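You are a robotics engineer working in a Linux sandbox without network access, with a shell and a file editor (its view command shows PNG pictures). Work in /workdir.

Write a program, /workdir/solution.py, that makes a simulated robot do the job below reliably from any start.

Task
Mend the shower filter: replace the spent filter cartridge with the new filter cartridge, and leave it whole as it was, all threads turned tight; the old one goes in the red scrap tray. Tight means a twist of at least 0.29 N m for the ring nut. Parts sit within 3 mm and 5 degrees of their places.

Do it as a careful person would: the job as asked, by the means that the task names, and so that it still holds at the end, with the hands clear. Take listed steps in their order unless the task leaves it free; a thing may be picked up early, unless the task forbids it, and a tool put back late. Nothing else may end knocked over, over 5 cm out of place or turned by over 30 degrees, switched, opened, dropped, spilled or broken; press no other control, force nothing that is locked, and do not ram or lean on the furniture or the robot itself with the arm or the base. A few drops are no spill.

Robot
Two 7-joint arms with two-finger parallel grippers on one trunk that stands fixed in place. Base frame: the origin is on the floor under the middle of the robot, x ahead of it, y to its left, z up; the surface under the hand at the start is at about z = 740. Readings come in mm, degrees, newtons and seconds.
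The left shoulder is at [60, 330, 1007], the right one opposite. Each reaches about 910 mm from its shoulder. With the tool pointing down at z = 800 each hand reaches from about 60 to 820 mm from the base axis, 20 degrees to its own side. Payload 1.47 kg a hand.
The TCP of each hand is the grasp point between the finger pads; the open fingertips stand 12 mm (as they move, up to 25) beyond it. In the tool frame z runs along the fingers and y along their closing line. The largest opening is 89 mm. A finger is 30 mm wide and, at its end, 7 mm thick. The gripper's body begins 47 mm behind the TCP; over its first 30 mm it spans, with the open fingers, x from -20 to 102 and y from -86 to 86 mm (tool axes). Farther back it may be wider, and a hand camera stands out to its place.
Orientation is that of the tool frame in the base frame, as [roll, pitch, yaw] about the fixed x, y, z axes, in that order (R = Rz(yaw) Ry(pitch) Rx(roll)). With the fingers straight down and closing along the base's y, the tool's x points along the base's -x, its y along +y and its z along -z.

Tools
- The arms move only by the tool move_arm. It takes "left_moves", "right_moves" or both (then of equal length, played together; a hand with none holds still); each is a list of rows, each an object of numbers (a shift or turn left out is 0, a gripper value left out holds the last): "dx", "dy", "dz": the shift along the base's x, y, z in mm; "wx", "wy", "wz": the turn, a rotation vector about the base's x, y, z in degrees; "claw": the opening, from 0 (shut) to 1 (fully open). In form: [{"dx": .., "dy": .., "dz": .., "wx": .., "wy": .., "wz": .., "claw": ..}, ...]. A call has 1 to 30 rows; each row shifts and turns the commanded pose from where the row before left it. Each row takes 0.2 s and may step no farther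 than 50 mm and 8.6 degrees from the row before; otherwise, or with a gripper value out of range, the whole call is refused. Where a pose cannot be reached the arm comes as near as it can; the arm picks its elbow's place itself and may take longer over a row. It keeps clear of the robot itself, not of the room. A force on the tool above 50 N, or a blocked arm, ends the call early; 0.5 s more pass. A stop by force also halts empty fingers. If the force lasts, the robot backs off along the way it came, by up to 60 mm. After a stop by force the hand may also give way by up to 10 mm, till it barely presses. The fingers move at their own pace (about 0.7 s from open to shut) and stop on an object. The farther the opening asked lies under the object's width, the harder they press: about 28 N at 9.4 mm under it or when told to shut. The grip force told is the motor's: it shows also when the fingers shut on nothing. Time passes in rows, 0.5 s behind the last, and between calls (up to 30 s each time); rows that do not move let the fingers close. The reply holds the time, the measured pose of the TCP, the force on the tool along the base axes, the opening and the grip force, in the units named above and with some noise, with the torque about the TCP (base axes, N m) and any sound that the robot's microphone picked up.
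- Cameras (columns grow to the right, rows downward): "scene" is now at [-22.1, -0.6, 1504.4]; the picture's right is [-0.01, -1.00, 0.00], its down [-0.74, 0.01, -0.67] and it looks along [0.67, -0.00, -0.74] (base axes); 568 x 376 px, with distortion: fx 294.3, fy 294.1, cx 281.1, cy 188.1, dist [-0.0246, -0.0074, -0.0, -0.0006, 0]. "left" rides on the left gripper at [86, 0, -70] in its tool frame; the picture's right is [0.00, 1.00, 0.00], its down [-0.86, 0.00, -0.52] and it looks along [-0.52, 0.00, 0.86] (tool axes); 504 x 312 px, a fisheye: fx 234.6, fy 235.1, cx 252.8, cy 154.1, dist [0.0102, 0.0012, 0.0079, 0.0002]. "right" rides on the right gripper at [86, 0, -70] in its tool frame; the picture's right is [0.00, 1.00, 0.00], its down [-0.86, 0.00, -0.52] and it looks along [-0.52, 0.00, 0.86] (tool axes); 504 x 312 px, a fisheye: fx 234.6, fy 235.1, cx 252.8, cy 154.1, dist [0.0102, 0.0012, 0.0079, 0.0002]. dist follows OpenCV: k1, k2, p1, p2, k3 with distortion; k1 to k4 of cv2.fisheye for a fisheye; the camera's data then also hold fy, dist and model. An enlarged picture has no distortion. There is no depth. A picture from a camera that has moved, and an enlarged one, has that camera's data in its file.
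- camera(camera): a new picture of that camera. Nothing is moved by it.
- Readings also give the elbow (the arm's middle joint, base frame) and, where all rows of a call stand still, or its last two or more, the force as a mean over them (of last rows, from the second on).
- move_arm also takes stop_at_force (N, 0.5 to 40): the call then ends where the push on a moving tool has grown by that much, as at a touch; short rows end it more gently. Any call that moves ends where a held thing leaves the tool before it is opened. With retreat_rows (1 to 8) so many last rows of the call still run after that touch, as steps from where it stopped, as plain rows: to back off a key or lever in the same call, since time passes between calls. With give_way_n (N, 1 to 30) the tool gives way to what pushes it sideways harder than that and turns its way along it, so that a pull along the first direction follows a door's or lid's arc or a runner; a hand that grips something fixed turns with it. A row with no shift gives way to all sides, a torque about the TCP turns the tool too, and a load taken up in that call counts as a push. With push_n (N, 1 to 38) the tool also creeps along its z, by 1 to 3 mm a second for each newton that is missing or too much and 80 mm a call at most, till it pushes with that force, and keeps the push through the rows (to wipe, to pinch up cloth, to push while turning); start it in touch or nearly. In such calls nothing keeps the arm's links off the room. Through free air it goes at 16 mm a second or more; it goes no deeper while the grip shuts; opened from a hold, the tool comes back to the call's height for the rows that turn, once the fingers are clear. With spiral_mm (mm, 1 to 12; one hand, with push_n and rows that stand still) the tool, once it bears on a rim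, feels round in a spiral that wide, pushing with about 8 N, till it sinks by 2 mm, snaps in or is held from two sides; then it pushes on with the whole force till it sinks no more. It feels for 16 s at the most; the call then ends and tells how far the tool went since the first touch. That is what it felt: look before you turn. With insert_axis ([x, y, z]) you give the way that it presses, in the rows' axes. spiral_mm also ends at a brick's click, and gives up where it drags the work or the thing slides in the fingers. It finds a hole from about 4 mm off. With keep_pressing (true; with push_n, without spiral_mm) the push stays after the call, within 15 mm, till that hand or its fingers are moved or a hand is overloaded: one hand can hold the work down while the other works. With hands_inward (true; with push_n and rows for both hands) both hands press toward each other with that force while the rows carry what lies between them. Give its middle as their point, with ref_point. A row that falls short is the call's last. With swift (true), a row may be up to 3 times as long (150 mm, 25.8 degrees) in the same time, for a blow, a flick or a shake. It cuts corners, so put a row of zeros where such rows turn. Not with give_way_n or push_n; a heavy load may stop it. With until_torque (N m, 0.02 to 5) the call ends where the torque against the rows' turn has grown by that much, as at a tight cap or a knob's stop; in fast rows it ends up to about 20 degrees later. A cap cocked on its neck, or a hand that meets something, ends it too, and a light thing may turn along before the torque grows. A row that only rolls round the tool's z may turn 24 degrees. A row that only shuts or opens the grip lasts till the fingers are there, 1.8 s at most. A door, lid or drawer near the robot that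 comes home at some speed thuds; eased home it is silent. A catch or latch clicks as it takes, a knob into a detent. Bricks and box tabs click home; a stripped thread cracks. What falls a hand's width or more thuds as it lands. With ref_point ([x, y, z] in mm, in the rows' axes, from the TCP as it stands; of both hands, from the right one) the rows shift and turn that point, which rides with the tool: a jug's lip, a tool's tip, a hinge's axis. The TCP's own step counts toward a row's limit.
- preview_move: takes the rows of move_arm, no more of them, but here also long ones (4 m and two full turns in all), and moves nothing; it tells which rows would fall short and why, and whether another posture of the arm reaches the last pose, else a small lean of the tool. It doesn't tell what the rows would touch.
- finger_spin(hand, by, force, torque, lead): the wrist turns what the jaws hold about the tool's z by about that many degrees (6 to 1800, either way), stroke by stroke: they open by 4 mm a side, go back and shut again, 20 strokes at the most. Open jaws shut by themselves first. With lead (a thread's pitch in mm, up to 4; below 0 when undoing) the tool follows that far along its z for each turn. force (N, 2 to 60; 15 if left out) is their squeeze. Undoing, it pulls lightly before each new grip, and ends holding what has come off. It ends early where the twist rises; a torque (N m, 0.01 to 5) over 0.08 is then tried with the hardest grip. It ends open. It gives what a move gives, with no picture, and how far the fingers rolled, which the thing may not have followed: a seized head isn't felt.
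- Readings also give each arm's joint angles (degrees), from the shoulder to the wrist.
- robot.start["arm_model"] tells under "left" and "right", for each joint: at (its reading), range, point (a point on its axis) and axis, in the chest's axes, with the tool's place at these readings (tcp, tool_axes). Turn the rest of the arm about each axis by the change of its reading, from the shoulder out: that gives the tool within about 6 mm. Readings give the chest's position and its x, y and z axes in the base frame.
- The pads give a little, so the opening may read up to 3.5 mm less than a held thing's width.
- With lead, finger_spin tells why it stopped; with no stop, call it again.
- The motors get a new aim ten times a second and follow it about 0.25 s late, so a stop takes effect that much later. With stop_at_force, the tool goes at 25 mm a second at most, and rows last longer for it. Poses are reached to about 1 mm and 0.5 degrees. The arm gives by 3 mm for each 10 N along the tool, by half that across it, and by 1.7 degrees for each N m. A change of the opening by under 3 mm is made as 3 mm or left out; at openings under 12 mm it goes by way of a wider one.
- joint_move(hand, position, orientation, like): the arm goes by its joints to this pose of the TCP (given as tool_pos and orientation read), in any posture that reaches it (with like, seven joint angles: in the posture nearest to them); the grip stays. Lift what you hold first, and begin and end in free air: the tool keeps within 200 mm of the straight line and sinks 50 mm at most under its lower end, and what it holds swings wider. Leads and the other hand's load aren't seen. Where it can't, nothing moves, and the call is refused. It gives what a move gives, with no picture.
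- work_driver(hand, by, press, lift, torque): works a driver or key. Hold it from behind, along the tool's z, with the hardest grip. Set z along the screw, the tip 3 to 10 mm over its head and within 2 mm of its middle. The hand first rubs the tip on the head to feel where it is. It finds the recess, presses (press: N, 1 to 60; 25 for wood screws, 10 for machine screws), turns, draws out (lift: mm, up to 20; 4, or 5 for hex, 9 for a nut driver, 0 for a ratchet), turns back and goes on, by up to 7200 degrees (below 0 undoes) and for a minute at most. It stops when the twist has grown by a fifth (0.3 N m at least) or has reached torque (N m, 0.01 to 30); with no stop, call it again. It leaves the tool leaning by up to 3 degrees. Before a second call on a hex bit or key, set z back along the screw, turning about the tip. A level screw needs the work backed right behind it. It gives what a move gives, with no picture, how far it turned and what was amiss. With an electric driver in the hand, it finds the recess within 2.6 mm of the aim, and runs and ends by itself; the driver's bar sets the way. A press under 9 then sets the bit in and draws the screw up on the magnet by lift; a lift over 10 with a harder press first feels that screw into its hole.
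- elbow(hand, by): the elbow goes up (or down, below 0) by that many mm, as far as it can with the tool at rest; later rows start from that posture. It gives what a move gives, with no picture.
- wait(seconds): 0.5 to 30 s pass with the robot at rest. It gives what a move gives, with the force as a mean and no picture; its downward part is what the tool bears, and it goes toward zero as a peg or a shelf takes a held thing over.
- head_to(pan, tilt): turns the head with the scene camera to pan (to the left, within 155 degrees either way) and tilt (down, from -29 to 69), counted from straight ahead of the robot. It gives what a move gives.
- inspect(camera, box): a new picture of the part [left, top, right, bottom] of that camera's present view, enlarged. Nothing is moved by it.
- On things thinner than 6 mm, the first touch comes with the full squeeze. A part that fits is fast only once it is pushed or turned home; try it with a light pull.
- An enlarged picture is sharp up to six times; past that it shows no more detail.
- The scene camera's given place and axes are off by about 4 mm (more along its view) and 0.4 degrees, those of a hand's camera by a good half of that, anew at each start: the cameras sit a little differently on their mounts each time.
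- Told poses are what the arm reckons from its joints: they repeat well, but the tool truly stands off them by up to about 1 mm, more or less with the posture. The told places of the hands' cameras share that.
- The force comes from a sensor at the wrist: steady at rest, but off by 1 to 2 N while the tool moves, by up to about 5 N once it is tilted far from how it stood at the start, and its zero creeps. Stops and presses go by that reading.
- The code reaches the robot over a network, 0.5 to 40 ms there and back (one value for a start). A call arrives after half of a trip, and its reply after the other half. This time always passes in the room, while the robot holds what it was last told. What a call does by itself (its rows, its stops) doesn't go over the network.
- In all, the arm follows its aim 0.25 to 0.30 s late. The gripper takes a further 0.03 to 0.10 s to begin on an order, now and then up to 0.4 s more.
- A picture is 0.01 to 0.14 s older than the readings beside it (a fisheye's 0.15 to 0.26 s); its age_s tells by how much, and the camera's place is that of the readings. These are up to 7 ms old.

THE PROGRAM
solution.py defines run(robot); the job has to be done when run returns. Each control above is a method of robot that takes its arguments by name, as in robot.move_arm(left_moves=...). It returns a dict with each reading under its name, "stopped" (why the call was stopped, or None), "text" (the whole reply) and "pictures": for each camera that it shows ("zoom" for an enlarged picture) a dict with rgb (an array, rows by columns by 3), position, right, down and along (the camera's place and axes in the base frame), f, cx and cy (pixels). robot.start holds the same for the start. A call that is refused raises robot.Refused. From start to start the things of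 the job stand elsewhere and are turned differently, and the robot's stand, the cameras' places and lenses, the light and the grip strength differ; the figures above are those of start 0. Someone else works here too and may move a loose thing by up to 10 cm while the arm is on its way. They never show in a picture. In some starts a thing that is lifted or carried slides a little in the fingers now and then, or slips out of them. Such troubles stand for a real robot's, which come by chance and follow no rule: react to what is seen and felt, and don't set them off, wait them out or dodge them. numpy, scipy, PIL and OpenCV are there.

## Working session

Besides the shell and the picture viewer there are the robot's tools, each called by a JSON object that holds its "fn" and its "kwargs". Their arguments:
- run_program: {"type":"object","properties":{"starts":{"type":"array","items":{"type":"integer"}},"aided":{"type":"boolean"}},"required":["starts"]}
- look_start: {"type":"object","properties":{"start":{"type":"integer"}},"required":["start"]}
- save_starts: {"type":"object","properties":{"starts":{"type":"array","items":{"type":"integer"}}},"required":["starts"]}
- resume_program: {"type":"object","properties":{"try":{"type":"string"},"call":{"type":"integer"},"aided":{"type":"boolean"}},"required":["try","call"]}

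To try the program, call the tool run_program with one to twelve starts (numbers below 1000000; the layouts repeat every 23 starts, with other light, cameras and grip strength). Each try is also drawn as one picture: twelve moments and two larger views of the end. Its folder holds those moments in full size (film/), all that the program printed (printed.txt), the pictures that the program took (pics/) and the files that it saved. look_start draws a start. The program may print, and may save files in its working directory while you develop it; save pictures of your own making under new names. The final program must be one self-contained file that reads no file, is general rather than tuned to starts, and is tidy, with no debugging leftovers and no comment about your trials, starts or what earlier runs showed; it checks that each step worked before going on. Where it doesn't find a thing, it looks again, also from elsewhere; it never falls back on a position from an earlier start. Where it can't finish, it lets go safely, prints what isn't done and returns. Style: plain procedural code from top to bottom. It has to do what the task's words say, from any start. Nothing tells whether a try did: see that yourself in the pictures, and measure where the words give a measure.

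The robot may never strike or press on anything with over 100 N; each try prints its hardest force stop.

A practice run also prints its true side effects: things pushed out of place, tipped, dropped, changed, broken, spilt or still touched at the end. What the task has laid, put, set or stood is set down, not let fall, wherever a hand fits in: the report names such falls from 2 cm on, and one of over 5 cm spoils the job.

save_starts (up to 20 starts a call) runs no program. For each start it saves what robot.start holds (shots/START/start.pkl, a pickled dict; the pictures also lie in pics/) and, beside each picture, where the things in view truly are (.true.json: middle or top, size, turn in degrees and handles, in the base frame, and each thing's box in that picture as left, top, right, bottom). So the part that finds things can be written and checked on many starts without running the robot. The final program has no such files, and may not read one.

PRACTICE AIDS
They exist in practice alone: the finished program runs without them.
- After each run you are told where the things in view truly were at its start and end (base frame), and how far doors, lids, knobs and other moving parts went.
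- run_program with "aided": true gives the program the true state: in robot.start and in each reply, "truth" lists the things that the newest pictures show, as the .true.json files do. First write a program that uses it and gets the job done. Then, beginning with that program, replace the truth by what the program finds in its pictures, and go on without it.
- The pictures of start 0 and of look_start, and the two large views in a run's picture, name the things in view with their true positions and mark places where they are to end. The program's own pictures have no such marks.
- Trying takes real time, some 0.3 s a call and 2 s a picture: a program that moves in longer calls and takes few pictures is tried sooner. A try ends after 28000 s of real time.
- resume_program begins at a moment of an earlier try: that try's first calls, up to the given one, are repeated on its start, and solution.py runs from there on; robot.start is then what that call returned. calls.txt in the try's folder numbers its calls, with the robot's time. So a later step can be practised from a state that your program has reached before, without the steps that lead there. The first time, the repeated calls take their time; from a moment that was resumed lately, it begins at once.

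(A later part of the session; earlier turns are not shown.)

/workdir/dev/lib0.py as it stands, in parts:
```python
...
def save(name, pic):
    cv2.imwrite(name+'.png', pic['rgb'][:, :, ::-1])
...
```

{"fn": "run_program", "kwargs": {"starts": [3036,3037,3038,3039,3040,3041,3042,3043,3044,3045,3046,3047]}}

```text
start 3036: the program ran to its end; ended at 1341 s after 742 calls; force stops 0; side effects: none; picture: runs/086_start3036/film.png
truly, at the start (base frame, mm): new filter cartridge middle [541.0, -120.0, 776.0], turned -98.0 degrees; strainer ring middle [658.0, -100.0, 862.0], turned -90.0 degrees; clear filter dome middle [658.0, -100.0, 832.0], turned -90.0 degrees; ring nut middle [658.0, -100.0, 785.0], turned -90.0 degrees; spent filter cartridge middle [658.0, -100.0, 829.0], turned -90.0 degrees; scrap top [698.0, 160.0, 744.0], turned -90.0 degrees
truly, at the end (base frame, mm): new filter cartridge middle [658.0, -99.0, 829.0], turned -101.0 degrees; strainer ring middle [659.0, -99.0, 862.0], turned -87.0 degrees; clear filter dome middle [658.0, -99.0, 832.0], turned -76.0 degrees; ring nut middle [658.0, -100.0, 785.0], turned -31.0 degrees; spent filter cartridge middle [697.0, 158.0, 780.0], turned -69.0 degrees; scrap top [698.0, 160.0, 744.0], turned -90.0 degrees
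Done: the cartridge is replaced and the ring nut is tight.

start 3037: the program ran to its end; ended at 1229 s after 656 calls; force stops 0; side effects: none; picture: runs/086_start3037/film.png
truly, at the start (base frame, mm): new filter cartridge middle [584.0, -243.0, 776.0], turned -133.0 degrees; strainer ring middle [658.0, -50.0, 862.0], turned -90.0 degrees; clear filter dome middle [658.0, -50.0, 832.0], turned -90.0 degrees; ring nut middle [658.0, -50.0, 785.0], turned -90.0 degrees; spent filter cartridge middle [658.0, -50.0, 829.0], turned -90.0 degrees; scrap top [698.0, 210.0, 744.0], turned -90.0 degrees
truly, at the end (base frame, mm): new filter cartridge middle [658.0, -50.0, 829.0], turned -118.0 degrees; strainer ring middle [657.0, -49.0, 862.0], turned -91.0 degrees; clear filter dome middle [658.0, -49.0, 832.0], turned -90.0 degrees; ring nut middle [658.0, -50.0, 785.0], turned -73.0 degrees; spent filter cartridge middle [700.0, 211.0, 780.0], turned -68.0 degrees; scrap top [698.0, 210.0, 744.0], turned -90.0 degrees
Done: the cartridge is replaced and the ring nut is tight.

start 3038: the program ran to its end; ended at 1310 s after 778 calls; force stops 0; side effects: none; picture: runs/086_start3038/film.png
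truly, at the start (base frame, mm): new filter cartridge middle [683.0, -29.0, 776.0], turned -20.0 degrees; strainer ring middle [708.0, 100.0, 862.0], turned -90.0 degrees; clear filter dome middle [708.0, 100.0, 832.0], turned -90.0 degrees; ring nut middle [708.0, 100.0, 785.0], turned -90.0 degrees; spent filter cartridge middle [708.0, 100.0, 829.0], turned -90.0 degrees; scrap top [748.0, 360.0, 744.0], turned -90.0 degrees
truly, at the end (base frame, mm): new filter cartridge middle [707.0, 100.0, 829.0], turned -30.0 degrees; strainer ring middle [707.0, 100.0, 862.0], turned -58.0 degrees; clear filter dome middle [709.0, 100.0, 832.0], turned -90.0 degrees; ring nut middle [708.0, 100.0, 785.0], turned -47.0 degrees; spent filter cartridge middle [751.0, 359.0, 780.0], turned -74.0 degrees; scrap top [748.0, 360.0, 744.0], turned -90.0 degrees
Setback: the strainer ring slipped out of the fingers.
Done: the cartridge is replaced and the ring nut is tight.

start 3039: the program ran to its end; ended at 1212 s after 656 calls; force stops 0; side effects: none; picture: runs/086_start3039/film.png
truly, at the start (base frame, mm): new filter cartridge middle [694.0, -258.0, 776.0], turned -10.0 degrees; strainer ring middle [658.0, -100.0, 862.0], turned -90.0 degrees; clear filter dome middle [658.0, -100.0, 832.0], turned -90.0 degrees; ring nut middle [658.0, -100.0, 785.0], turned -90.0 degrees; spent filter cartridge middle [658.0, -100.0, 829.0], turned -90.0 degrees; scrap top [698.0, 160.0, 744.0], turned -90.0 degrees
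truly, at the end (base frame, mm): new filter cartridge middle [658.0, -99.0, 829.0], turned 4.0 degrees; strainer ring middle [658.0, -99.0, 862.0], turned -92.0 degrees; clear filter dome middle [658.0, -100.0, 832.0], turned -90.0 degrees; ring nut middle [658.0, -100.0, 785.0], turned 4.0 degrees; spent filter cartridge middle [700.0, 159.0, 780.0], turned -69.0 degrees; scrap top [698.0, 160.0, 744.0], turned -90.0 degrees
Done: the cartridge is replaced and the ring nut is tight.

start 3040: the program ran to its end; ended at 1330 s after 757 calls; force stops 0; side effects: none; picture: runs/086_start3040/film.png
truly, at the start (base frame, mm): new filter cartridge middle [753.0, -70.0, 776.0], turned 124.0 degrees; strainer ring middle [658.0, 100.0, 862.0], turned -90.0 degrees; clear filter dome middle [658.0, 100.0, 832.0], turned -90.0 degrees; ring nut middle [658.0, 100.0, 785.0], turned -90.0 degrees; spent filter cartridge middle [658.0, 100.0, 829.0], turned -90.0 degrees; scrap top [698.0, 360.0, 744.0], turned -90.0 degrees; red scrap tray middle [698.0, 360.0, 752.0], turned -90.0 degrees
truly, at the end (base frame, mm): new filter cartridge middle [657.0, 100.0, 829.0], turned 136.0 degrees; strainer ring middle [657.0, 101.0, 862.0], turned -93.0 degrees; clear filter dome middle [658.0, 100.0, 832.0], turned -95.0 degrees; ring nut middle [658.0, 100.0, 785.0], turned -126.0 degrees; spent filter cartridge middle [698.0, 361.0, 780.0], turned -66.0 degrees; scrap top [698.0, 360.0, 744.0], turned -90.0 degrees
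Done: the cartridge is replaced and the ring nut is tight.

start 3041: the program ran to its end; ended at 1276 s after 733 calls; force stops 0; side effects: none; picture: runs/086_start3041/film.png
truly, at the start (base frame, mm): new filter cartridge middle [619.0, -207.0, 776.0], turned -156.0 degrees; strainer ring middle [658.0, 0.0, 862.0], turned -90.0 degrees; clear filter dome middle [658.0, 0.0, 832.0], turned -90.0 degrees; ring nut middle [658.0, 0.0, 785.0], turned -90.0 degrees; spent filter cartridge middle [658.0, 0.0, 829.0], turned -90.0 degrees; scrap top [698.0, 260.0, 744.0], turned -90.0 degrees; red scrap tray middle [698.0, 260.0, 752.0], turned -90.0 degrees
truly, at the end (base frame, mm): new filter cartridge middle [658.0, 0.0, 829.0], turned -131.0 degrees; strainer ring middle [659.0, 0.0, 862.0], turned -90.0 degrees; clear filter dome middle [658.0, 0.0, 832.0], turned -89.0 degrees; ring nut middle [658.0, 0.0, 785.0], turned -60.0 degrees; spent filter cartridge middle [699.0, 261.0, 780.0], turned -67.0 degrees; scrap top [698.0, 260.0, 744.0], turned -90.0 degrees
Done: the cartridge is replaced and the ring nut is tight.

start 3042: the program ran to its end; ended at 1219 s after 655 calls; force stops 0; side effects: none; picture: runs/086_start3042/film.png
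truly, at the start (base frame, mm): new filter cartridge middle [548.0, -92.0, 776.0], turned 82.0 degrees; strainer ring middle [658.0, 100.0, 862.0], turned -90.0 degrees; clear filter dome middle [658.0, 100.0, 832.0], turned -90.0 degrees; ring nut middle [658.0, 100.0, 785.0], turned -90.0 degrees; spent filter cartridge middle [658.0, 100.0, 829.0], turned -90.0 degrees; scrap top [698.0, 360.0, 744.0], turned -90.0 degrees
truly, at the end (base frame, mm): new filter cartridge middle [657.0, 100.0, 829.0], turned 102.0 degrees; strainer ring middle [658.0, 100.0, 862.0], turned -89.0 degrees; clear filter dome middle [659.0, 101.0, 832.0], turned -90.0 degrees; ring nut middle [658.0, 100.0, 785.0], turned -34.0 degrees; spent filter cartridge middle [699.0, 363.0, 780.0], turned -65.0 degrees; scrap top [698.0, 360.0, 744.0], turned -90.0 degrees
Done: the cartridge is replaced and the ring nut is tight.

start 3043: the program ran to its end; ended at 1309 s after 706 calls; force stops 0; side effects: none; picture: runs/086_start3043/film.png
truly, at the start (base frame, mm): new filter cartridge middle [820.0, -86.0, 776.0], turned -18.0 degrees; strainer ring middle [708.0, -150.0, 862.0], turned -90.0 degrees; clear filter dome middle [708.0, -150.0, 832.0], turned -90.0 degrees; ring nut middle [708.0, -150.0, 785.0], turned -90.0 degrees; spent filter cartridge middle [708.0, -150.0, 829.0], turned -90.0 degrees; scrap top [748.0, 110.0, 744.0], turned -90.0 degrees; red scrap tray middle [748.0, 110.0, 752.0], turned -90.0 degrees
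truly, at the end (base frame, mm): new filter cartridge middle [707.0, -149.0, 829.0], turned -20.0 degrees; strainer ring middle [707.0, -149.0, 862.0], turned -90.0 degrees; clear filter dome middle [708.0, -149.0, 832.0], turned -90.0 degrees; ring nut middle [708.0, -150.0, 785.0], turned -92.0 degrees; spent filter cartridge middle [748.0, 110.0, 780.0], turned -63.0 degrees; scrap top [748.0, 110.0, 744.0], turned -90.0 degrees
Done: the cartridge is replaced and the ring nut is tight.

start 3044: the program ran to its end; ended at 1268 s after 703 calls; force stops 0; side effects: none; picture: runs/086_start3044/film.png
truly, at the start (base frame, mm): new filter cartridge middle [737.0, -17.0, 776.0], turned 3.0 degrees; strainer ring middle [658.0, 100.0, 862.0], turned -90.0 degrees; clear filter dome middle [658.0, 100.0, 832.0], turned -90.0 degrees; ring nut middle [658.0, 100.0, 785.0], turned -90.0 degrees; spent filter cartridge middle [658.0, 100.0, 829.0], turned -90.0 degrees; scrap top [698.0, 360.0, 744.0], turned -90.0 degrees; red scrap tray middle [698.0, 360.0, 752.0], turned -90.0 degrees
truly, at the end (base frame, mm): new filter cartridge middle [657.0, 100.0, 829.0], turned 28.0 degrees; strainer ring middle [657.0, 100.0, 862.0], turned 17.0 degrees; clear filter dome middle [658.0, 101.0, 832.0], turned -91.0 degrees; ring nut middle [658.0, 100.0, 785.0], turned -32.0 degrees; spent filter cartridge middle [699.0, 359.0, 780.0], turned -77.0 degrees; scrap top [698.0, 360.0, 744.0], turned -90.0 degrees
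Setback: the strainer ring slipped out of the fingers.
Done: the cartridge is replaced and the ring nut is tight.

start 3045: the program ran to its end; ended at 1401 s after 785 calls; force stops 0; side effects: none; picture: runs/086_start3045/film.png
truly, at the start (base frame, mm): new filter cartridge middle [687.0, 210.0, 776.0], turned -121.0 degrees; strainer ring middle [708.0, 100.0, 862.0], turned -90.0 degrees; clear filter dome middle [708.0, 100.0, 832.0], turned -90.0 degrees; ring nut middle [708.0, 100.0, 785.0], turned -90.0 degrees; spent filter cartridge middle [708.0, 100.0, 829.0], turned -90.0 degrees; scrap top [748.0, 360.0, 744.0], turned -90.0 degrees
truly, at the end (base frame, mm): new filter cartridge middle [708.0, 100.0, 829.0], turned -130.0 degrees; strainer ring middle [708.0, 100.0, 862.0], turned -87.0 degrees; clear filter dome middle [708.0, 100.0, 832.0], turned -100.0 degrees; ring nut middle [708.0, 100.0, 785.0], turned -2.0 degrees; spent filter cartridge middle [745.0, 359.0, 780.0], turned -74.0 degrees; scrap top [748.0, 360.0, 744.0], turned -90.0 degrees
Setback: the strainer ring is not between the fingers.
Done: the cartridge is replaced and the ring nut is tight.

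start 3046: the program ran to its end; ended at 1211 s after 649 calls; force stops 0; side effects: none; picture: runs/086_start3046/film.png
truly, at the start (base frame, mm): new filter cartridge middle [587.0, -195.0, 776.0], turned 10.0 degrees; strainer ring middle [658.0, -100.0, 862.0], turned -90.0 degrees; clear filter dome middle [658.0, -100.0, 832.0], turned -90.0 degrees; ring nut middle [658.0, -100.0, 785.0], turned -90.0 degrees; spent filter cartridge middle [658.0, -100.0, 829.0], turned -90.0 degrees; scrap top [698.0, 160.0, 744.0], turned -90.0 degrees
truly, at the end (base frame, mm): new filter cartridge middle [658.0, -99.0, 829.0], turned 16.0 degrees; strainer ring middle [658.0, -99.0, 862.0], turned -90.0 degrees; clear filter dome middle [658.0, -99.0, 832.0], turned -90.0 degrees; ring nut middle [658.0, -100.0, 785.0], turned -99.0 degrees; spent filter cartridge middle [697.0, 163.0, 780.0], turned -69.0 degrees; scrap top [698.0, 160.0, 744.0], turned -90.0 degrees
Done: the cartridge is replaced and the ring nut is tight.

start 3047: the program ran to its end; ended at 1308 s after 719 calls; force stops 0; side effects: none; picture: runs/086_start3047/film.png
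truly, at the start (base frame, mm): new filter cartridge middle [560.0, 56.0, 776.0], turned 28.0 degrees; strainer ring middle [658.0, 100.0, 862.0], turned -90.0 degrees; clear filter dome middle [658.0, 100.0, 832.0], turned -90.0 degrees; ring nut middle [658.0, 100.0, 785.0], turned -90.0 degrees; spent filter cartridge middle [658.0, 100.0, 829.0], turned -90.0 degrees; scrap top [698.0, 360.0, 744.0], turned -90.0 degrees
truly, at the end (base frame, mm): new filter cartridge middle [658.0, 100.0, 829.0], turned 36.0 degrees; strainer ring middle [659.0, 100.0, 862.0], turned -89.0 degrees; clear filter dome middle [658.0, 99.0, 832.0], turned -93.0 degrees; ring nut middle [658.0, 100.0, 785.0], turned -67.0 degrees; spent filter cartridge middle [700.0, 360.0, 780.0], turned -66.0 degrees; scrap top [698.0, 360.0, 744.0], turned -90.0 degrees
Done: the cartridge is replaced and the ring nut is tight.
```

```bash
cd /workdir && for r in 086_start3038 086_start3044 086_start3045; do echo $r; awk '$2>380 && $2<800 { if ($4!="move_arm") printf "%s:%s:%s ", $1, $2, substr($4,1,1); }' runs/$r/calls.txt | fold -w 220; echo; ls runs/$r/pics | grep png | sed 's/_zoom.png//' | tr '\n' ' '; echo; done; cat runs/086_start3038/pics/$(ls runs/086_start3038/pics | grep zoom.json | sed -n 20p); cat dev/fl.py
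```

```text
086_start3038
315:507.7:i 317:512.9:j 318:512.9:i 319:513.0:i 320:513.1:i 321:517.0:j 324:524.2:i 326:526.2:i 331:537.4:i 334:542.1:i 340:550.8:i 342:554.9:j 343:554.9:i 344:554.9:i 345:555.0:i 346:555.6:i 347:555.8:i 348:557.7:j 350:
563.4:i 352:569.6:j 353:569.6:i 354:570.1:i 355:575.0:j 358:581.9:i 360:583.7:i 365:591.2:i 370:601.7:j 371:601.7:i 372:601.7:i 373:601.8:i 374:602.3:i 375:602.3:i 376:602.4:i 377:602.4:i 378:602.6:i 379:603.1:i 380:606.
3:j 383:613.0:i 385:616.2:i 390:624.0:i 392:629.4:i 398:637.0:i 400:642.3:j 401:642.3:i 402:642.3:i 403:642.4:i 404:642.7:i 405:643.1:i 406:643.3:i 407:643.7:i 408:646.5:j 411:653.6:i 413:658.0:i 418:664.6:i 421:668.3:i 
427:678.0:i 430:684.2:j 431:684.2:i 432:684.2:i 433:684.3:i 434:684.6:i 435:684.7:i 436:685.2:i 437:687.9:j 440:692.5:i 442:697.7:i 447:704.5:i 449:707.7:i 455:717.1:i 457:722.5:j 458:722.5:i 459:722.5:i 460:722.6:i 461:
722.9:i 462:723.3:i 463:726.7:j 466:732.2:i 468:736.2:i 473:743.3:i 475:746.8:i 483:766.1:i 485:771.5:j 486:771.5:i 487:771.5:i 488:771.6:i 489:771.9:i 490:772.0:i 491:772.0:i 492:772.0:i 493:772.2:i 494:774.8:j 496:780.
5:i 498:786.1:j 499:786.1:i 500:786.1:i 501:786.1:i 502:786.2:i 503:786.5:i 504:786.9:i 505:787.3:i 506:787.7:i 507:788.1:i 508:790.2:j 510:795.9:i 
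000_left.png 000_right.png 000_scene.png 002_scene.png 003_left.png 004_right.png 007 008 009 015 017 024 026 028 031 035 036 037 038 039 357 360 361 362 367 369 374 377 384 387 388 389 390 391 394 397 398 403 405 410 416 417 418 419 420 421 422 423 424 429 431 436 438 444 447 448 449 450 451 452 453 458 460 465 468 474 479 480 481 482 483 484 488 490 495 497 503 507 508 509 510 511 515 517 522 524 533 536 537 538 539 540 541 542 543 546 549 550 551 552 553 554 555 556 557 560 833 836 837 838 
086_start3044
232:408.7:i 234:413.5:j 235:413.5:i 236:413.5:i 237:413.7:i 238:418.7:j 241:425.3:i 243:427.3:i 248:438.7:i 250:442.2:i 256:451.4:i 258:455.8:j 259:455.8:i 260:455.8:i 261:456.0:i 262:456.4:i 263:456.6:i 264:458.5:j 266:
463.7:i 268:469.4:j 269:469.5:i 270:469.9:i 271:475.2:j 274:481.6:i 276:483.5:i 281:491.2:i 286:500.4:j 287:500.5:i 288:500.5:i 289:500.6:i 290:501.1:i 291:501.1:i 292:501.1:i 293:501.2:i 294:501.5:i 295:502.0:i 296:504.
9:j 299:511.1:i 301:514.1:i 306:522.2:i 308:526.9:i 314:534.6:i 316:539.8:j 317:539.8:i 318:539.9:i 319:540.0:i 320:540.4:i 321:541.0:i 322:541.2:i 323:541.8:i 324:545.4:j 328:553.8:i 330:558.3:i 335:565.1:i 337:568.2:i 
343:578.3:i 346:584.6:j 347:584.7:i 348:584.7:i 349:584.8:i 350:585.2:i 351:585.4:i 352:586.0:i 353:589.5:j 356:594.1:i 358:599.6:i 363:606.4:i 366:612.3:i 372:621.0:i 374:625.5:j 375:625.6:i 376:625.6:i 377:625.7:i 378:
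626.1:i 379:626.3:i 380:626.8:i 381:631.2:j 384:635.0:i 386:640.5:i 391:647.6:i 393:652.5:i 399:661.0:i 401:665.0:j 402:665.0:i 403:665.0:i 404:665.1:i 405:665.5:i 406:665.7:i 407:666.1:i 408:669.8:j 411:673.6:i 413:678.
8:i 418:685.6:i 420:689.1:i 426:699.1:i 428:704.4:j 429:704.5:i 430:704.5:i 431:704.6:i 432:705.0:i 433:705.4:i 434:709.4:j 437:715.0:i 439:719.0:i 444:726.5:i 446:729.9:i 454:750.1:i 456:755.1:j 457:755.1:i 458:755.1:i 
459:755.2:i 460:755.5:i 461:755.6:i 462:755.6:i 463:755.7:i 464:755.9:i 465:758.0:j 467:763.2:i 469:768.2:j 470:768.2:i 471:768.3:i 472:768.3:i 473:768.4:i 474:770.7:j 476:775.9:i 
000_left.png 000_right.png 000_scene.png 002_scene.png 003_left.png 004_right.png 008 009 010 014 016 018 025 027 029 032 036 037 038 039 040 272 275 276 277 281 283 289 291 297 300 301 302 303 305 308 311 312 317 319 324 330 331 332 333 334 335 336 337 338 343 345 350 352 358 362 363 364 365 366 367 368 373 375 380 383 389 393 394 395 396 397 398 402 405 410 413 419 422 423 424 425 426 427 432 434 439 441 447 451 452 453 454 455 456 460 462 467 469 475 479 480 481 482 483 487 489 494 496 505 508 509 510 511 512 513 514 515 518 521 522 523 524 527 759 762 763 764 
086_start3045
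297:527.1:i 299:533.1:j 300:533.1:i 301:533.2:i 302:533.3:i 303:537.6:j 306:544.9:i 308:547.0:i 313:558.2:i 315:561.6:i 321:571.0:i 323:575.9:j 324:575.9:i 325:575.9:i 326:576.0:i 327:576.6:i 328:576.9:i 329:579.6:j 331:
585.4:i 333:591.7:j 334:591.8:i 335:592.3:i 336:597.3:j 339:604.3:i 341:606.2:i 346:614.1:i 348:618.1:i 354:626.5:i 356:631.1:j 357:631.2:i 358:631.2:i 359:631.3:i 360:631.8:i 361:632.1:i 362:632.6:i 363:636.1:j 366:642.
9:i 368:646.1:i 373:654.2:i 375:658.9:i 381:666.8:i 383:672.7:j 384:672.7:i 385:672.7:i 386:672.8:i 387:673.1:i 388:673.6:i 389:673.8:i 390:674.3:i 391:677.5:j 394:683.7:i 396:688.2:i 401:695.0:i 404:698.7:i 410:708.8:i 
413:716.0:j 414:716.0:i 415:716.1:i 416:716.2:i 417:716.5:i 418:716.7:i 419:717.0:i 420:719.8:j 423:724.6:i 425:729.9:i 431:740.2:j 432:740.2:i 433:740.2:i 434:740.4:i 435:740.6:i 436:740.8:i 437:741.3:i 438:744.9:j 441:
749.0:i 443:754.5:i 448:761.3:i 451:766.2:i 457:775.9:i 459:781.2:j 460:781.2:i 461:781.3:i 462:781.4:i 463:781.6:i 464:782.1:i 465:785.3:j 468:790.9:i 470:795.0:i 
000_left.png 000_right.png 000_scene.png 002_scene.png 003_left.png 004_right.png 008 009 010 015 017 024 026 028 031 035 036 037 038 039 339 342 343 344 348 350 356 358 364 367 368 369 370 371 375 378 379 383 385 391 393 399 402 403 404 405 406 407 411 414 419 421 427 430 431 432 433 434 435 436 441 443 448 451 457 461 462 463 464 465 466 471 473 480 481 482 483 484 485 489 491 497 500 506 509 510 511 512 513 517 519 525 527 535 538 539 540 541 542 543 544 545 548 552 553 554 555 556 557 558 559 560 563 840 843 844 845 
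{"position": [598.7, 54.2, 861.7], "right": [-0.3998, 0.9166, -0.0], "down": [0.3699, 0.1613, 0.915], "along": [0.8387, 0.3658, -0.4034], "f": 351.3, "cx": 256.3, "cy": 181.8, "age_s": 0.176}from data import *
def ring_contrast(pic, foot, axis, one, other):
    frame = frame_of(axis)
    rings = [foot + (r * level(np.arange(0, 360, 4.0)) + UP * z) @ frame.T for r, z in (one, other)]
    a, b = np.log(sample(pic['rgb'], project(pic, np.array(rings))) + 4)
    return np.linalg.norm(a - b, axis=1)
acc = {}
for r in records('02[2-6]*')+records('018*'):
    name = r.get('name') or r.get('ident')
    if name not in ('strainer', 'nut', 'dome') or r['held'] or r.get('out') is None or r.get('seen', 1) < .4: continue
    t = r['truth'].get(NAMES[name])
    if not t: continue
    p = load(r); foot, axis = r['out']; h = PARTS[name]['height']
    facing = unit(p['eye']-foot) @ axis
    z = h if facing > 0 else 0
    if name == 'strainer': v = np.percentile(ring_contrast(p, foot, axis, (11.7, z), (14.8, z)), [50, 70, 85])
    if name == 'nut': v = np.percentile(ring_contrast(p, foot, axis, (23.4, z), (27, z)), [30, 50, 70])
    if name == 'dome':
        v = np.r_[np.percentile(ring_contrast(p, foot, axis, (23.3, 1.5), (27, -2.5)), [50, 75]), np.percentile(ring_contrast(p, foot+axis*103.3, -axis, (23.3, 1.5), (27, -2.5)), [50, 75])]
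    err = np.linalg.norm(middle_of(name, foot, axis)-t['centre'])
    acc.setdefault((name, r['camera'] == 'scene'), []).append('%s #%d tilt %.0f true %s facing %.2f err %.0f z %.0f %s' % (r['run'], r['n'], tilt_of(axis), t['tilt'], facing, err, foot[2], v))
for k in sorted(acc):
    print(k, len(acc[k]))
    L = acc[k]
    odd = [l for l in L if l.startswith(('025', '026'))]; rest = [l for l in L if l not in odd]
    print('\n'.join(odd[::1 if not k[1] else 2]+rest[::max(1, len(rest)//8)]))
```

```bash
cd /workdir && python3 - <<'EOF'
from PIL import Image, ImageDraw
items=[('3038',405),('3038',410),('3044',319),('3044',324),('3045',391),('3045',399),('3045',471),('3045',473),('3045',489),('3045',491),('3045',462),('3045',481)]
W,H=400,300
im=Image.new('RGB',(W*4,H*3))
for i,(s,n) in enumerate(items):
    p=Image.open(f'runs/086_start{s}/pics/{n:03d}_zoom.png').convert('RGB'); p.thumbnail((W,H))
    ImageDraw.Draw(p).text((4,4),f'{s} {n}',fill=(255,255,0))
    im.paste(p,((i%4)*W,(i//4)*H))
im.save('dev/strainer_cases.png')
EOF
for n in 471 473 489 491; do cat runs/086_start3045/pics/${n}_zoom.json | cut -c1-60; echo; done; sed -n 420,432p runs/086_start3045/calls.txt | tr '\n' ';'
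```

```text
{"position": [401.3, 131.5, 887.5], "right": [-0.4134, 0.910

{"position": [401.7, 130.9, 781.1], "right": [-0.4137, 0.910

{"position": [395.9, 87.4, 887.9], "right": [-0.311, 0.9504,

{"position": [396.7, 89.0, 782.0], "right": [-0.3193, 0.9477

420 719.8 s joint_move;421 723.6 s move_arm;422 724.6 s move_arm;423 724.6 s inspect;424 729.9 s move_arm;425 729.9 s inspect;426 731.1 s move_arm;427 732.5 s move_arm;428 733.9 s move_arm;429 736.0 s move_arm;430 737.8 s move_arm;431 740.2 s joint_move;432 740.2 s inspect;
```

View /workdir/dev/strainer_cases.png

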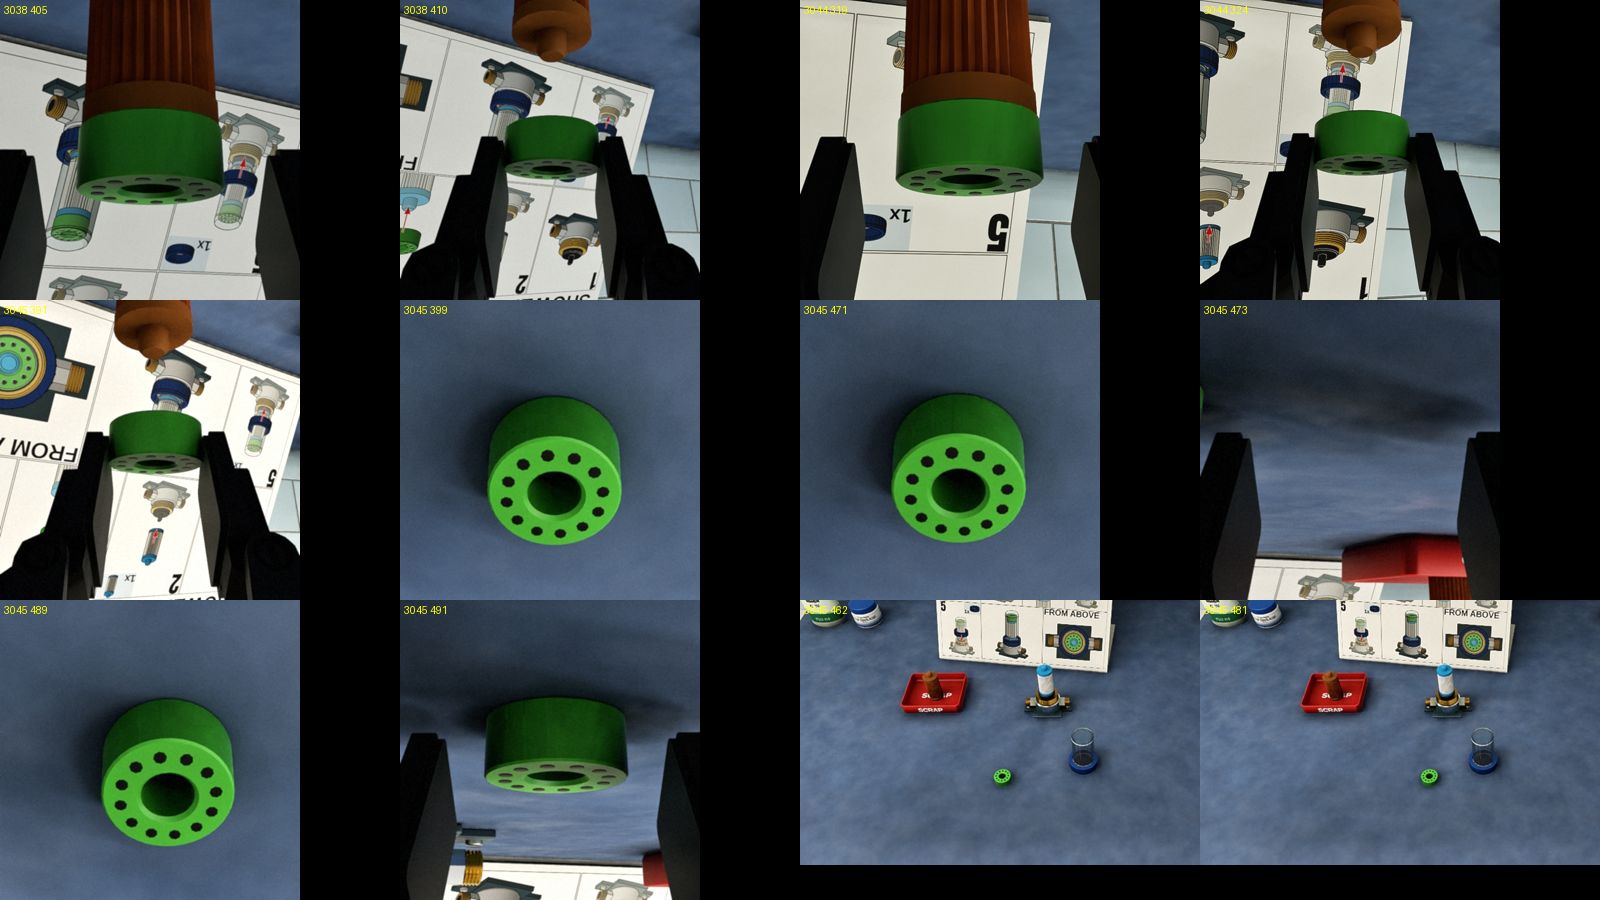

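```bash
cd /workdir && for f in runs/0[3-9]*/printed.txt; do if ! grep -q MADE $f; then grep -H "slipped" $f | sed 's#runs/##; s#/printed.txt:Setback: the##; s/ slipped.*//'; fi; done; echo; ls -d runs/0[3-9]*/ | wc -l; grep -L MADE runs/0[3-9]*/printed.txt | wc -l; sed -n 361,370p runs/086_start3038/calls.txt | tr '\n' ';'; echo; sed -n 277,286p runs/086_start3044/calls.txt | tr '\n' ';'
```

```text
037_start7 strainer ring
038_start7 spent cartridge
039_start24 strainer ring
039_start27 strainer ring
039_start5 clear dome
043_start40 clear dome
044_start1006 new cartridge
062_start2010 strainer ring
070_start2013 clear dome
070_start2015 clear dome
074_start87 strainer ring
074_start87 spent cartridge
077_start3015 strainer ring
077_start3024 strainer ring
086_start3038 strainer ring
086_start3044 strainer ring

204
149
361 584.9 s move_arm;362 586.0 s move_arm;363 589.3 s move_arm;364 591.1 s move_arm;365 591.2 s inspect;366 594.4 s move_arm;367 595.5 s move_arm;368 597.2 s move_arm;369 599.0 s move_arm;370 601.7 s joint_move;
277 484.7 s move_arm;278 485.9 s move_arm;279 489.3 s move_arm;280 491.1 s move_arm;281 491.2 s inspect;282 493.6 s move_arm;283 494.8 s move_arm;284 496.6 s move_arm;285 498.4 s move_arm;286 500.4 s joint_move;
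```

{"fn": "run_program", "kwargs": {"starts": [3048,3049,3050,3051,3052,3053,3054,3055,3056,3057,3058,3062]}}

```text
start 3048: the program ran to its end; ended at 1278 s after 721 calls; force stops 0; side effects: none; picture: runs/087_start3048/film.png
truly, at the start (base frame, mm): new filter cartridge middle [749.0, -31.0, 776.0], turned -149.0 degrees; strainer ring middle [658.0, -100.0, 862.0], turned -90.0 degrees; clear filter dome middle [658.0, -100.0, 832.0], turned -90.0 degrees; ring nut middle [658.0, -100.0, 785.0], turned -90.0 degrees; spent filter cartridge middle [658.0, -100.0, 829.0], turned -90.0 degrees; scrap top [698.0, 160.0, 744.0], turned -90.0 degrees; red scrap tray middle [698.0, 160.0, 752.0], turned -90.0 degrees
truly, at the end (base frame, mm): new filter cartridge middle [657.0, -100.0, 829.0], turned -162.0 degrees; strainer ring middle [658.0, -99.0, 862.0], turned -138.0 degrees; clear filter dome middle [658.0, -100.0, 832.0], turned -90.0 degrees; ring nut middle [658.0, -100.0, 785.0], turned -82.0 degrees; spent filter cartridge middle [701.0, 161.0, 780.0], turned -69.0 degrees; scrap top [698.0, 160.0, 744.0], turned -90.0 degrees
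Setback: the strainer ring slipped out of the fingers.
Setback: the strainer ring slipped out of the fingers.
Done: the cartridge is replaced and the ring nut is tight.

start 3049: the program ran to its end; ended at 1315 s after 746 calls; force stops 0; side effects: none; picture: runs/087_start3049/film.png
truly, at the start (base frame, mm): new filter cartridge middle [623.0, -231.0, 776.0], turned 154.0 degrees; strainer ring middle [658.0, 0.0, 862.0], turned -90.0 degrees; clear filter dome middle [658.0, 0.0, 832.0], turned -90.0 degrees; ring nut middle [658.0, 0.0, 785.0], turned -90.0 degrees; spent filter cartridge middle [658.0, 0.0, 829.0], turned -90.0 degrees; scrap top [698.0, 260.0, 744.0], turned -90.0 degrees; red scrap tray middle [698.0, 260.0, 752.0], turned -90.0 degrees
truly, at the end (base frame, mm): new filter cartridge middle [658.0, 0.0, 829.0], turned -179.0 degrees; strainer ring middle [658.0, 0.0, 862.0], turned -90.0 degrees; clear filter dome middle [658.0, 0.0, 832.0], turned -89.0 degrees; ring nut middle [658.0, 0.0, 785.0], turned 9.0 degrees; spent filter cartridge middle [701.0, 260.0, 780.0], turned -67.0 degrees; scrap top [698.0, 260.0, 744.0], turned -90.0 degrees
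Done: the cartridge is replaced and the ring nut is tight.

start 3050: the program ran to its end; ended at 1420 s after 790 calls; force stops 0; side effects: none; picture: runs/087_start3050/film.png
truly, at the start (base frame, mm): new filter cartridge middle [571.0, -159.0, 776.0], turned 0.0 degrees; strainer ring middle [708.0, -150.0, 862.0], turned -90.0 degrees; clear filter dome middle [708.0, -150.0, 832.0], turned -90.0 degrees; ring nut middle [708.0, -150.0, 785.0], turned -90.0 degrees; spent filter cartridge middle [708.0, -150.0, 829.0], turned -90.0 degrees; scrap top [748.0, 110.0, 744.0], turned -90.0 degrees
truly, at the end (base frame, mm): new filter cartridge middle [709.0, -150.0, 829.0], turned -4.0 degrees; strainer ring middle [709.0, -150.0, 862.0], turned -99.0 degrees; clear filter dome middle [708.0, -149.0, 832.0], turned -100.0 degrees; ring nut middle [708.0, -150.0, 785.0], turned -165.0 degrees; spent filter cartridge middle [751.0, 113.0, 780.0], turned -63.0 degrees; scrap top [748.0, 110.0, 744.0], turned -90.0 degrees
Setback: the strainer ring does not rest as it seemed to.
Done: the cartridge is replaced and the ring nut is tight.

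start 3051: the program ran to its end; ended at 1242 s after 696 calls; force stops 0; side effects: none; picture: runs/087_start3051/film.png
truly, at the start (base frame, mm): new filter cartridge middle [537.0, 53.0, 776.0], turned -108.0 degrees; strainer ring middle [658.0, 0.0, 862.0], turned -90.0 degrees; clear filter dome middle [658.0, 0.0, 832.0], turned -90.0 degrees; ring nut middle [658.0, 0.0, 785.0], turned -90.0 degrees; spent filter cartridge middle [658.0, 0.0, 829.0], turned -90.0 degrees; scrap top [698.0, 260.0, 744.0], turned -90.0 degrees
truly, at the end (base frame, mm): new filter cartridge middle [658.0, 0.0, 829.0], turned -107.0 degrees; strainer ring middle [659.0, 0.0, 862.0], turned -90.0 degrees; clear filter dome middle [659.0, 0.0, 832.0], turned -87.0 degrees; ring nut middle [658.0, 0.0, 785.0], turned -90.0 degrees; spent filter cartridge middle [700.0, 262.0, 780.0], turned -66.0 degrees; scrap top [698.0, 260.0, 744.0], turned -90.0 degrees
Done: the cartridge is replaced and the ring nut is tight.

start 3052: the program ran to its end; ended at 1388 s after 813 calls; force stops 0; side effects: none; picture: runs/087_start3052/film.png
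truly, at the start (base frame, mm): new filter cartridge middle [625.0, -160.0, 776.0], turned 124.0 degrees; strainer ring middle [658.0, 0.0, 862.0], turned -90.0 degrees; clear filter dome middle [658.0, 0.0, 832.0], turned -90.0 degrees; ring nut middle [658.0, 0.0, 785.0], turned -90.0 degrees; spent filter cartridge middle [658.0, 0.0, 829.0], turned -90.0 degrees; scrap top [698.0, 260.0, 744.0], turned -90.0 degrees; red scrap tray middle [698.0, 260.0, 752.0], turned -90.0 degrees
truly, at the end (base frame, mm): new filter cartridge middle [658.0, -1.0, 829.0], turned 146.0 degrees; strainer ring middle [658.0, 0.0, 862.0], turned -100.0 degrees; clear filter dome middle [658.0, -1.0, 832.0], turned -83.0 degrees; ring nut middle [658.0, 0.0, 785.0], turned -39.0 degrees; spent filter cartridge middle [700.0, 260.0, 780.0], turned -65.0 degrees; scrap top [698.0, 260.0, 744.0], turned -90.0 degrees
Setback: the spent cartridge slipped out of the fingers.
Done: the cartridge is replaced and the ring nut is tight.

start 3053: the program ran to its end; ended at 1209 s after 670 calls; force stops 0; side effects: none; picture: runs/087_start3053/film.png
truly, at the start (base frame, mm): new filter cartridge middle [731.0, -230.0, 776.0], turned -162.0 degrees; strainer ring middle [658.0, 0.0, 862.0], turned -90.0 degrees; clear filter dome middle [658.0, 0.0, 832.0], turned -90.0 degrees; ring nut middle [658.0, 0.0, 785.0], turned -90.0 degrees; spent filter cartridge middle [658.0, 0.0, 829.0], turned -90.0 degrees; scrap top [698.0, 260.0, 744.0], turned -90.0 degrees
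truly, at the end (base frame, mm): new filter cartridge middle [658.0, 1.0, 829.0], turned -141.0 degrees; strainer ring middle [658.0, 0.0, 862.0], turned -91.0 degrees; clear filter dome middle [658.0, 1.0, 832.0], turned -89.0 degrees; ring nut middle [658.0, 0.0, 785.0], turned -45.0 degrees; spent filter cartridge middle [699.0, 264.0, 780.0], turned -67.0 degrees; scrap top [698.0, 260.0, 744.0], turned -90.0 degrees
Done: the cartridge is replaced and the ring nut is tight.

start 3054: the program ran to its end; ended at 1427 s after 833 calls; force stops 0; side effects: none; picture: runs/087_start3054/film.png
truly, at the start (base frame, mm): new filter cartridge middle [718.0, -64.0, 776.0], turned -156.0 degrees; strainer ring middle [658.0, 100.0, 862.0], turned -90.0 degrees; clear filter dome middle [658.0, 100.0, 832.0], turned -90.0 degrees; ring nut middle [658.0, 100.0, 785.0], turned -90.0 degrees; spent filter cartridge middle [658.0, 100.0, 829.0], turned -90.0 degrees; scrap top [698.0, 360.0, 744.0], turned -90.0 degrees
truly, at the end (base frame, mm): new filter cartridge middle [658.0, 100.0, 829.0], turned -134.0 degrees; strainer ring middle [658.0, 100.0, 862.0], turned -177.0 degrees; clear filter dome middle [658.0, 100.0, 832.0], turned -104.0 degrees; ring nut middle [658.0, 100.0, 785.0], turned -54.0 degrees; spent filter cartridge middle [700.0, 363.0, 780.0], turned -67.0 degrees; scrap top [698.0, 360.0, 744.0], turned -90.0 degrees
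Setback: the strainer ring slipped out of the fingers.
Done: the cartridge is replaced and the ring nut is tight.

start 3055: the program ran to its end; ended at 1345 s after 757 calls; force stops 1, the hardest at 50 N; side effects: none; picture: runs/087_start3055/film.png
truly, at the start (base frame, mm): new filter cartridge middle [736.0, -369.0, 776.0], turned 14.0 degrees; strainer ring middle [658.0, -100.0, 862.0], turned -90.0 degrees; clear filter dome middle [658.0, -100.0, 832.0], turned -90.0 degrees; ring nut middle [658.0, -100.0, 785.0], turned -90.0 degrees; spent filter cartridge middle [658.0, -100.0, 829.0], turned -90.0 degrees; scrap top [698.0, 160.0, 744.0], turned -90.0 degrees; red scrap tray middle [698.0, 160.0, 752.0], turned -90.0 degrees
truly, at the end (base frame, mm): new filter cartridge middle [658.0, -99.0, 829.0], turned 28.0 degrees; strainer ring middle [659.0, -99.0, 862.0], turned -101.0 degrees; clear filter dome middle [659.0, -99.0, 832.0], turned -108.0 degrees; ring nut middle [658.0, -100.0, 785.0], turned 34.0 degrees; spent filter cartridge middle [698.0, 160.0, 780.0], turned -43.0 degrees; scrap top [698.0, 160.0, 744.0], turned -90.0 degrees
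Setback: the right hand was stopped (stopped in row 3 (right hand): the force on the tool passed its limit at 50 N (the readings are from after the stop); the commanded pose is now the measured one).
Done: the cartridge is replaced and the ring nut is tight.

start 3056: the program ran to its end; ended at 1216 s after 688 calls; force stops 0; side effects: none; picture: runs/087_start3056/film.png
truly, at the start (base frame, mm): new filter cartridge middle [602.0, -205.0, 776.0], turned -46.0 degrees; strainer ring middle [658.0, -100.0, 862.0], turned -90.0 degrees; clear filter dome middle [658.0, -100.0, 832.0], turned -90.0 degrees; ring nut middle [658.0, -100.0, 785.0], turned -90.0 degrees; spent filter cartridge middle [658.0, -100.0, 829.0], turned -90.0 degrees; scrap top [698.0, 160.0, 744.0], turned -90.0 degrees
truly, at the end (base frame, mm): new filter cartridge middle [658.0, -99.0, 829.0], turned -38.0 degrees; strainer ring middle [658.0, -99.0, 862.0], turned -90.0 degrees; clear filter dome middle [659.0, -99.0, 832.0], turned -90.0 degrees; ring nut middle [658.0, -100.0, 785.0], turned 20.0 degrees; spent filter cartridge middle [699.0, 164.0, 780.0], turned -69.0 degrees; scrap top [698.0, 160.0, 744.0], turned -90.0 degrees
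Done: the cartridge is replaced and the ring nut is tight.

start 3057: the program ran to its end; ended at 1237 s after 664 calls; force stops 0; side effects: none; picture: runs/087_start3057/film.png
truly, at the start (base frame, mm): new filter cartridge middle [622.0, -81.0, 776.0], turned 140.0 degrees; strainer ring middle [658.0, 50.0, 862.0], turned -90.0 degrees; clear filter dome middle [658.0, 50.0, 832.0], turned -90.0 degrees; ring nut middle [658.0, 50.0, 785.0], turned -90.0 degrees; spent filter cartridge middle [658.0, 50.0, 829.0], turned -90.0 degrees; scrap top [698.0, 310.0, 744.0], turned -90.0 degrees
truly, at the end (base frame, mm): new filter cartridge middle [658.0, 50.0, 829.0], turned 151.0 degrees; strainer ring middle [658.0, 50.0, 862.0], turned -89.0 degrees; clear filter dome middle [659.0, 50.0, 832.0], turned -89.0 degrees; ring nut middle [658.0, 50.0, 785.0], turned -80.0 degrees; spent filter cartridge middle [698.0, 312.0, 780.0], turned -66.0 degrees; scrap top [698.0, 310.0, 744.0], turned -90.0 degrees
Done: the cartridge is replaced and the ring nut is tight.

start 3058: the program ran to its end; ended at 1218 s after 663 calls; force stops 0; side effects: none; picture: runs/087_start3058/film.png
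truly, at the start (base frame, mm): new filter cartridge middle [662.0, -220.0, 776.0], turned 126.0 degrees; strainer ring middle [658.0, -100.0, 862.0], turned -90.0 degrees; clear filter dome middle [658.0, -100.0, 832.0], turned -90.0 degrees; ring nut middle [658.0, -100.0, 785.0], turned -90.0 degrees; spent filter cartridge middle [658.0, -100.0, 829.0], turned -90.0 degrees; scrap top [698.0, 160.0, 744.0], turned -90.0 degrees; red scrap tray middle [698.0, 160.0, 752.0], turned -90.0 degrees
truly, at the end (base frame, mm): new filter cartridge middle [658.0, -99.0, 829.0], turned 146.0 degrees; strainer ring middle [658.0, -100.0, 862.0], turned -91.0 degrees; clear filter dome middle [658.0, -100.0, 832.0], turned -89.0 degrees; ring nut middle [658.0, -100.0, 785.0], turned -12.0 degrees; spent filter cartridge middle [697.0, 160.0, 780.0], turned -70.0 degrees; scrap top [698.0, 160.0, 744.0], turned -90.0 degrees
Done: the cartridge is replaced and the ring nut is tight.

start 3062: the program ran to its end; ended at 1291 s after 707 calls; force stops 0; side effects: none; picture: runs/087_start3062/film.png
truly, at the start (base frame, mm): new filter cartridge middle [694.0, -258.0, 776.0], turned -10.0 degrees; strainer ring middle [658.0, -100.0, 862.0], turned -90.0 degrees; clear filter dome middle [658.0, -100.0, 832.0], turned -90.0 degrees; ring nut middle [658.0, -100.0, 785.0], turned -90.0 degrees; spent filter cartridge middle [658.0, -100.0, 829.0], turned -90.0 degrees; scrap top [698.0, 160.0, 744.0], turned -90.0 degrees
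truly, at the end (base frame, mm): new filter cartridge middle [658.0, -99.0, 829.0], turned 5.0 degrees; strainer ring middle [659.0, -99.0, 862.0], turned -91.0 degrees; clear filter dome middle [659.0, -99.0, 832.0], turned -90.0 degrees; ring nut middle [658.0, -100.0, 785.0], turned 65.0 degrees; spent filter cartridge middle [698.0, 160.0, 780.0], turned -70.0 degrees; scrap top [698.0, 160.0, 744.0], turned -90.0 degrees
Done: the cartridge is replaced and the ring nut is tight.
```

```bash
cd /workdir && r=087_start3055; awk '{ if ($4!="move_arm") printf "%s:%s:%s ", $1, $2, substr($4,1,1); }' runs/$r/calls.txt | fold -w 220; echo; ls runs/$r/pics | grep png | sed 's/_zoom.png//' | tr '\n' ' '
```

```text
1:1.1:h 2:1.1:c 3:1.1:c 4:1.2:c 5:3.5:j 6:6.6:j 7:6.6:i 8:6.6:i 9:6.7:i 10:9.6:j 12:16.2:i 14:18.2:i 16:20.0:i 18:26.6:j 19:28.5:j 21:33.7:i 23:35.9:i 25:38.5:i 27:40.9:i 29:45.9:j 30:45.9:i 31:45.9:i 32:46.0:i 33:46.4:i
 34:46.8:i 35:49.0:j 148:259.6:j 231:413.5:j 232:413.5:i 233:413.5:i 234:413.6:i 235:415.9:j 252:448.3:i 254:453.0:j 255:453.0:i 256:453.0:i 257:453.1:i 258:457.8:j 261:464.4:i 263:466.4:i 268:477.7:i 270:481.1:i 276:490
.2:i 278:494.1:j 279:494.1:i 280:494.1:i 281:494.2:i 282:494.6:i 283:494.6:i 284:494.6:i 285:494.7:i 286:494.9:i 287:496.9:j 289:502.1:i 291:507.1:j 292:507.2:i 293:507.2:i 294:507.2:i 295:507.3:i 296:507.7:i 297:513.3:j
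 300:519.6:i 302:521.5:i 307:529.1:i 309:532.6:i 315:541.0:i 317:544.8:j 318:544.8:i 319:544.9:i 320:545.0:i 321:545.4:i 322:545.7:i 323:546.2:i 324:549.1:j 327:555.3:i 329:558.5:i 334:566.3:i 336:570.8:i 342:578.5:i 344
:585.7:j 345:585.7:i 346:585.7:i 347:585.8:i 348:586.2:i 349:586.6:i 350:586.8:i 351:587.3:i 352:589.6:j 355:596.2:i 357:600.7:i 362:607.6:i 364:612.5:i 370:622.6:i 373:628.4:j 374:628.4:i 375:628.5:i 376:628.5:i 377:628
.9:i 378:629.1:i 379:629.5:i 380:632.9:j 383:637.8:i 385:643.0:i 390:649.8:i 392:653.2:i 398:662.9:i 400:667.8:j 401:667.8:i 402:667.8:i 403:668.0:i 404:668.3:i 405:668.8:i 406:672.2:j 409:676.2:i 411:680.2:i 416:687.6:i
 418:691.0:i 426:710.8:i 428:715.3:j 429:715.3:i 430:715.4:i 431:715.5:i 432:715.8:i 433:715.8:i 434:715.8:i 435:715.9:i 436:716.0:i 437:718.1:j 439:723.3:i 441:728.2:j 442:728.2:i 443:728.2:i 444:728.2:i 445:728.3:i 446
:728.7:i 447:729.0:i 448:729.4:i 449:729.8:i 450:730.2:i 451:730.5:i 452:730.9:i 453:733.2:j 455:738.4:i 466:767.1:j 587:1108.7:j 752:1339.9:i 754:1344.7:j 755:1344.7:i 756:1344.7:i 757:1344.8:i 
000_left.png 000_right.png 000_scene.png 002_scene.png 003_left.png 004_right.png 008 009 010 014 016 018 025 027 029 032 035 036 037 039 040 273 274 275 294 297 298 299 304 306 311 313 320 323 324 325 326 327 328 329 330 333 336 337 338 339 340 345 347 352 354 361 364 365 366 367 368 369 373 375 381 383 389 392 393 394 395 396 397 398 403 405 410 412 418 423 424 425 426 427 428 432 434 439 441 448 451 452 453 454 455 459 461 466 468 477 480 481 482 483 484 485 486 487 490 493 494 495 496 497 498 499 500 501 502 503 507 815 818 819 820 
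```

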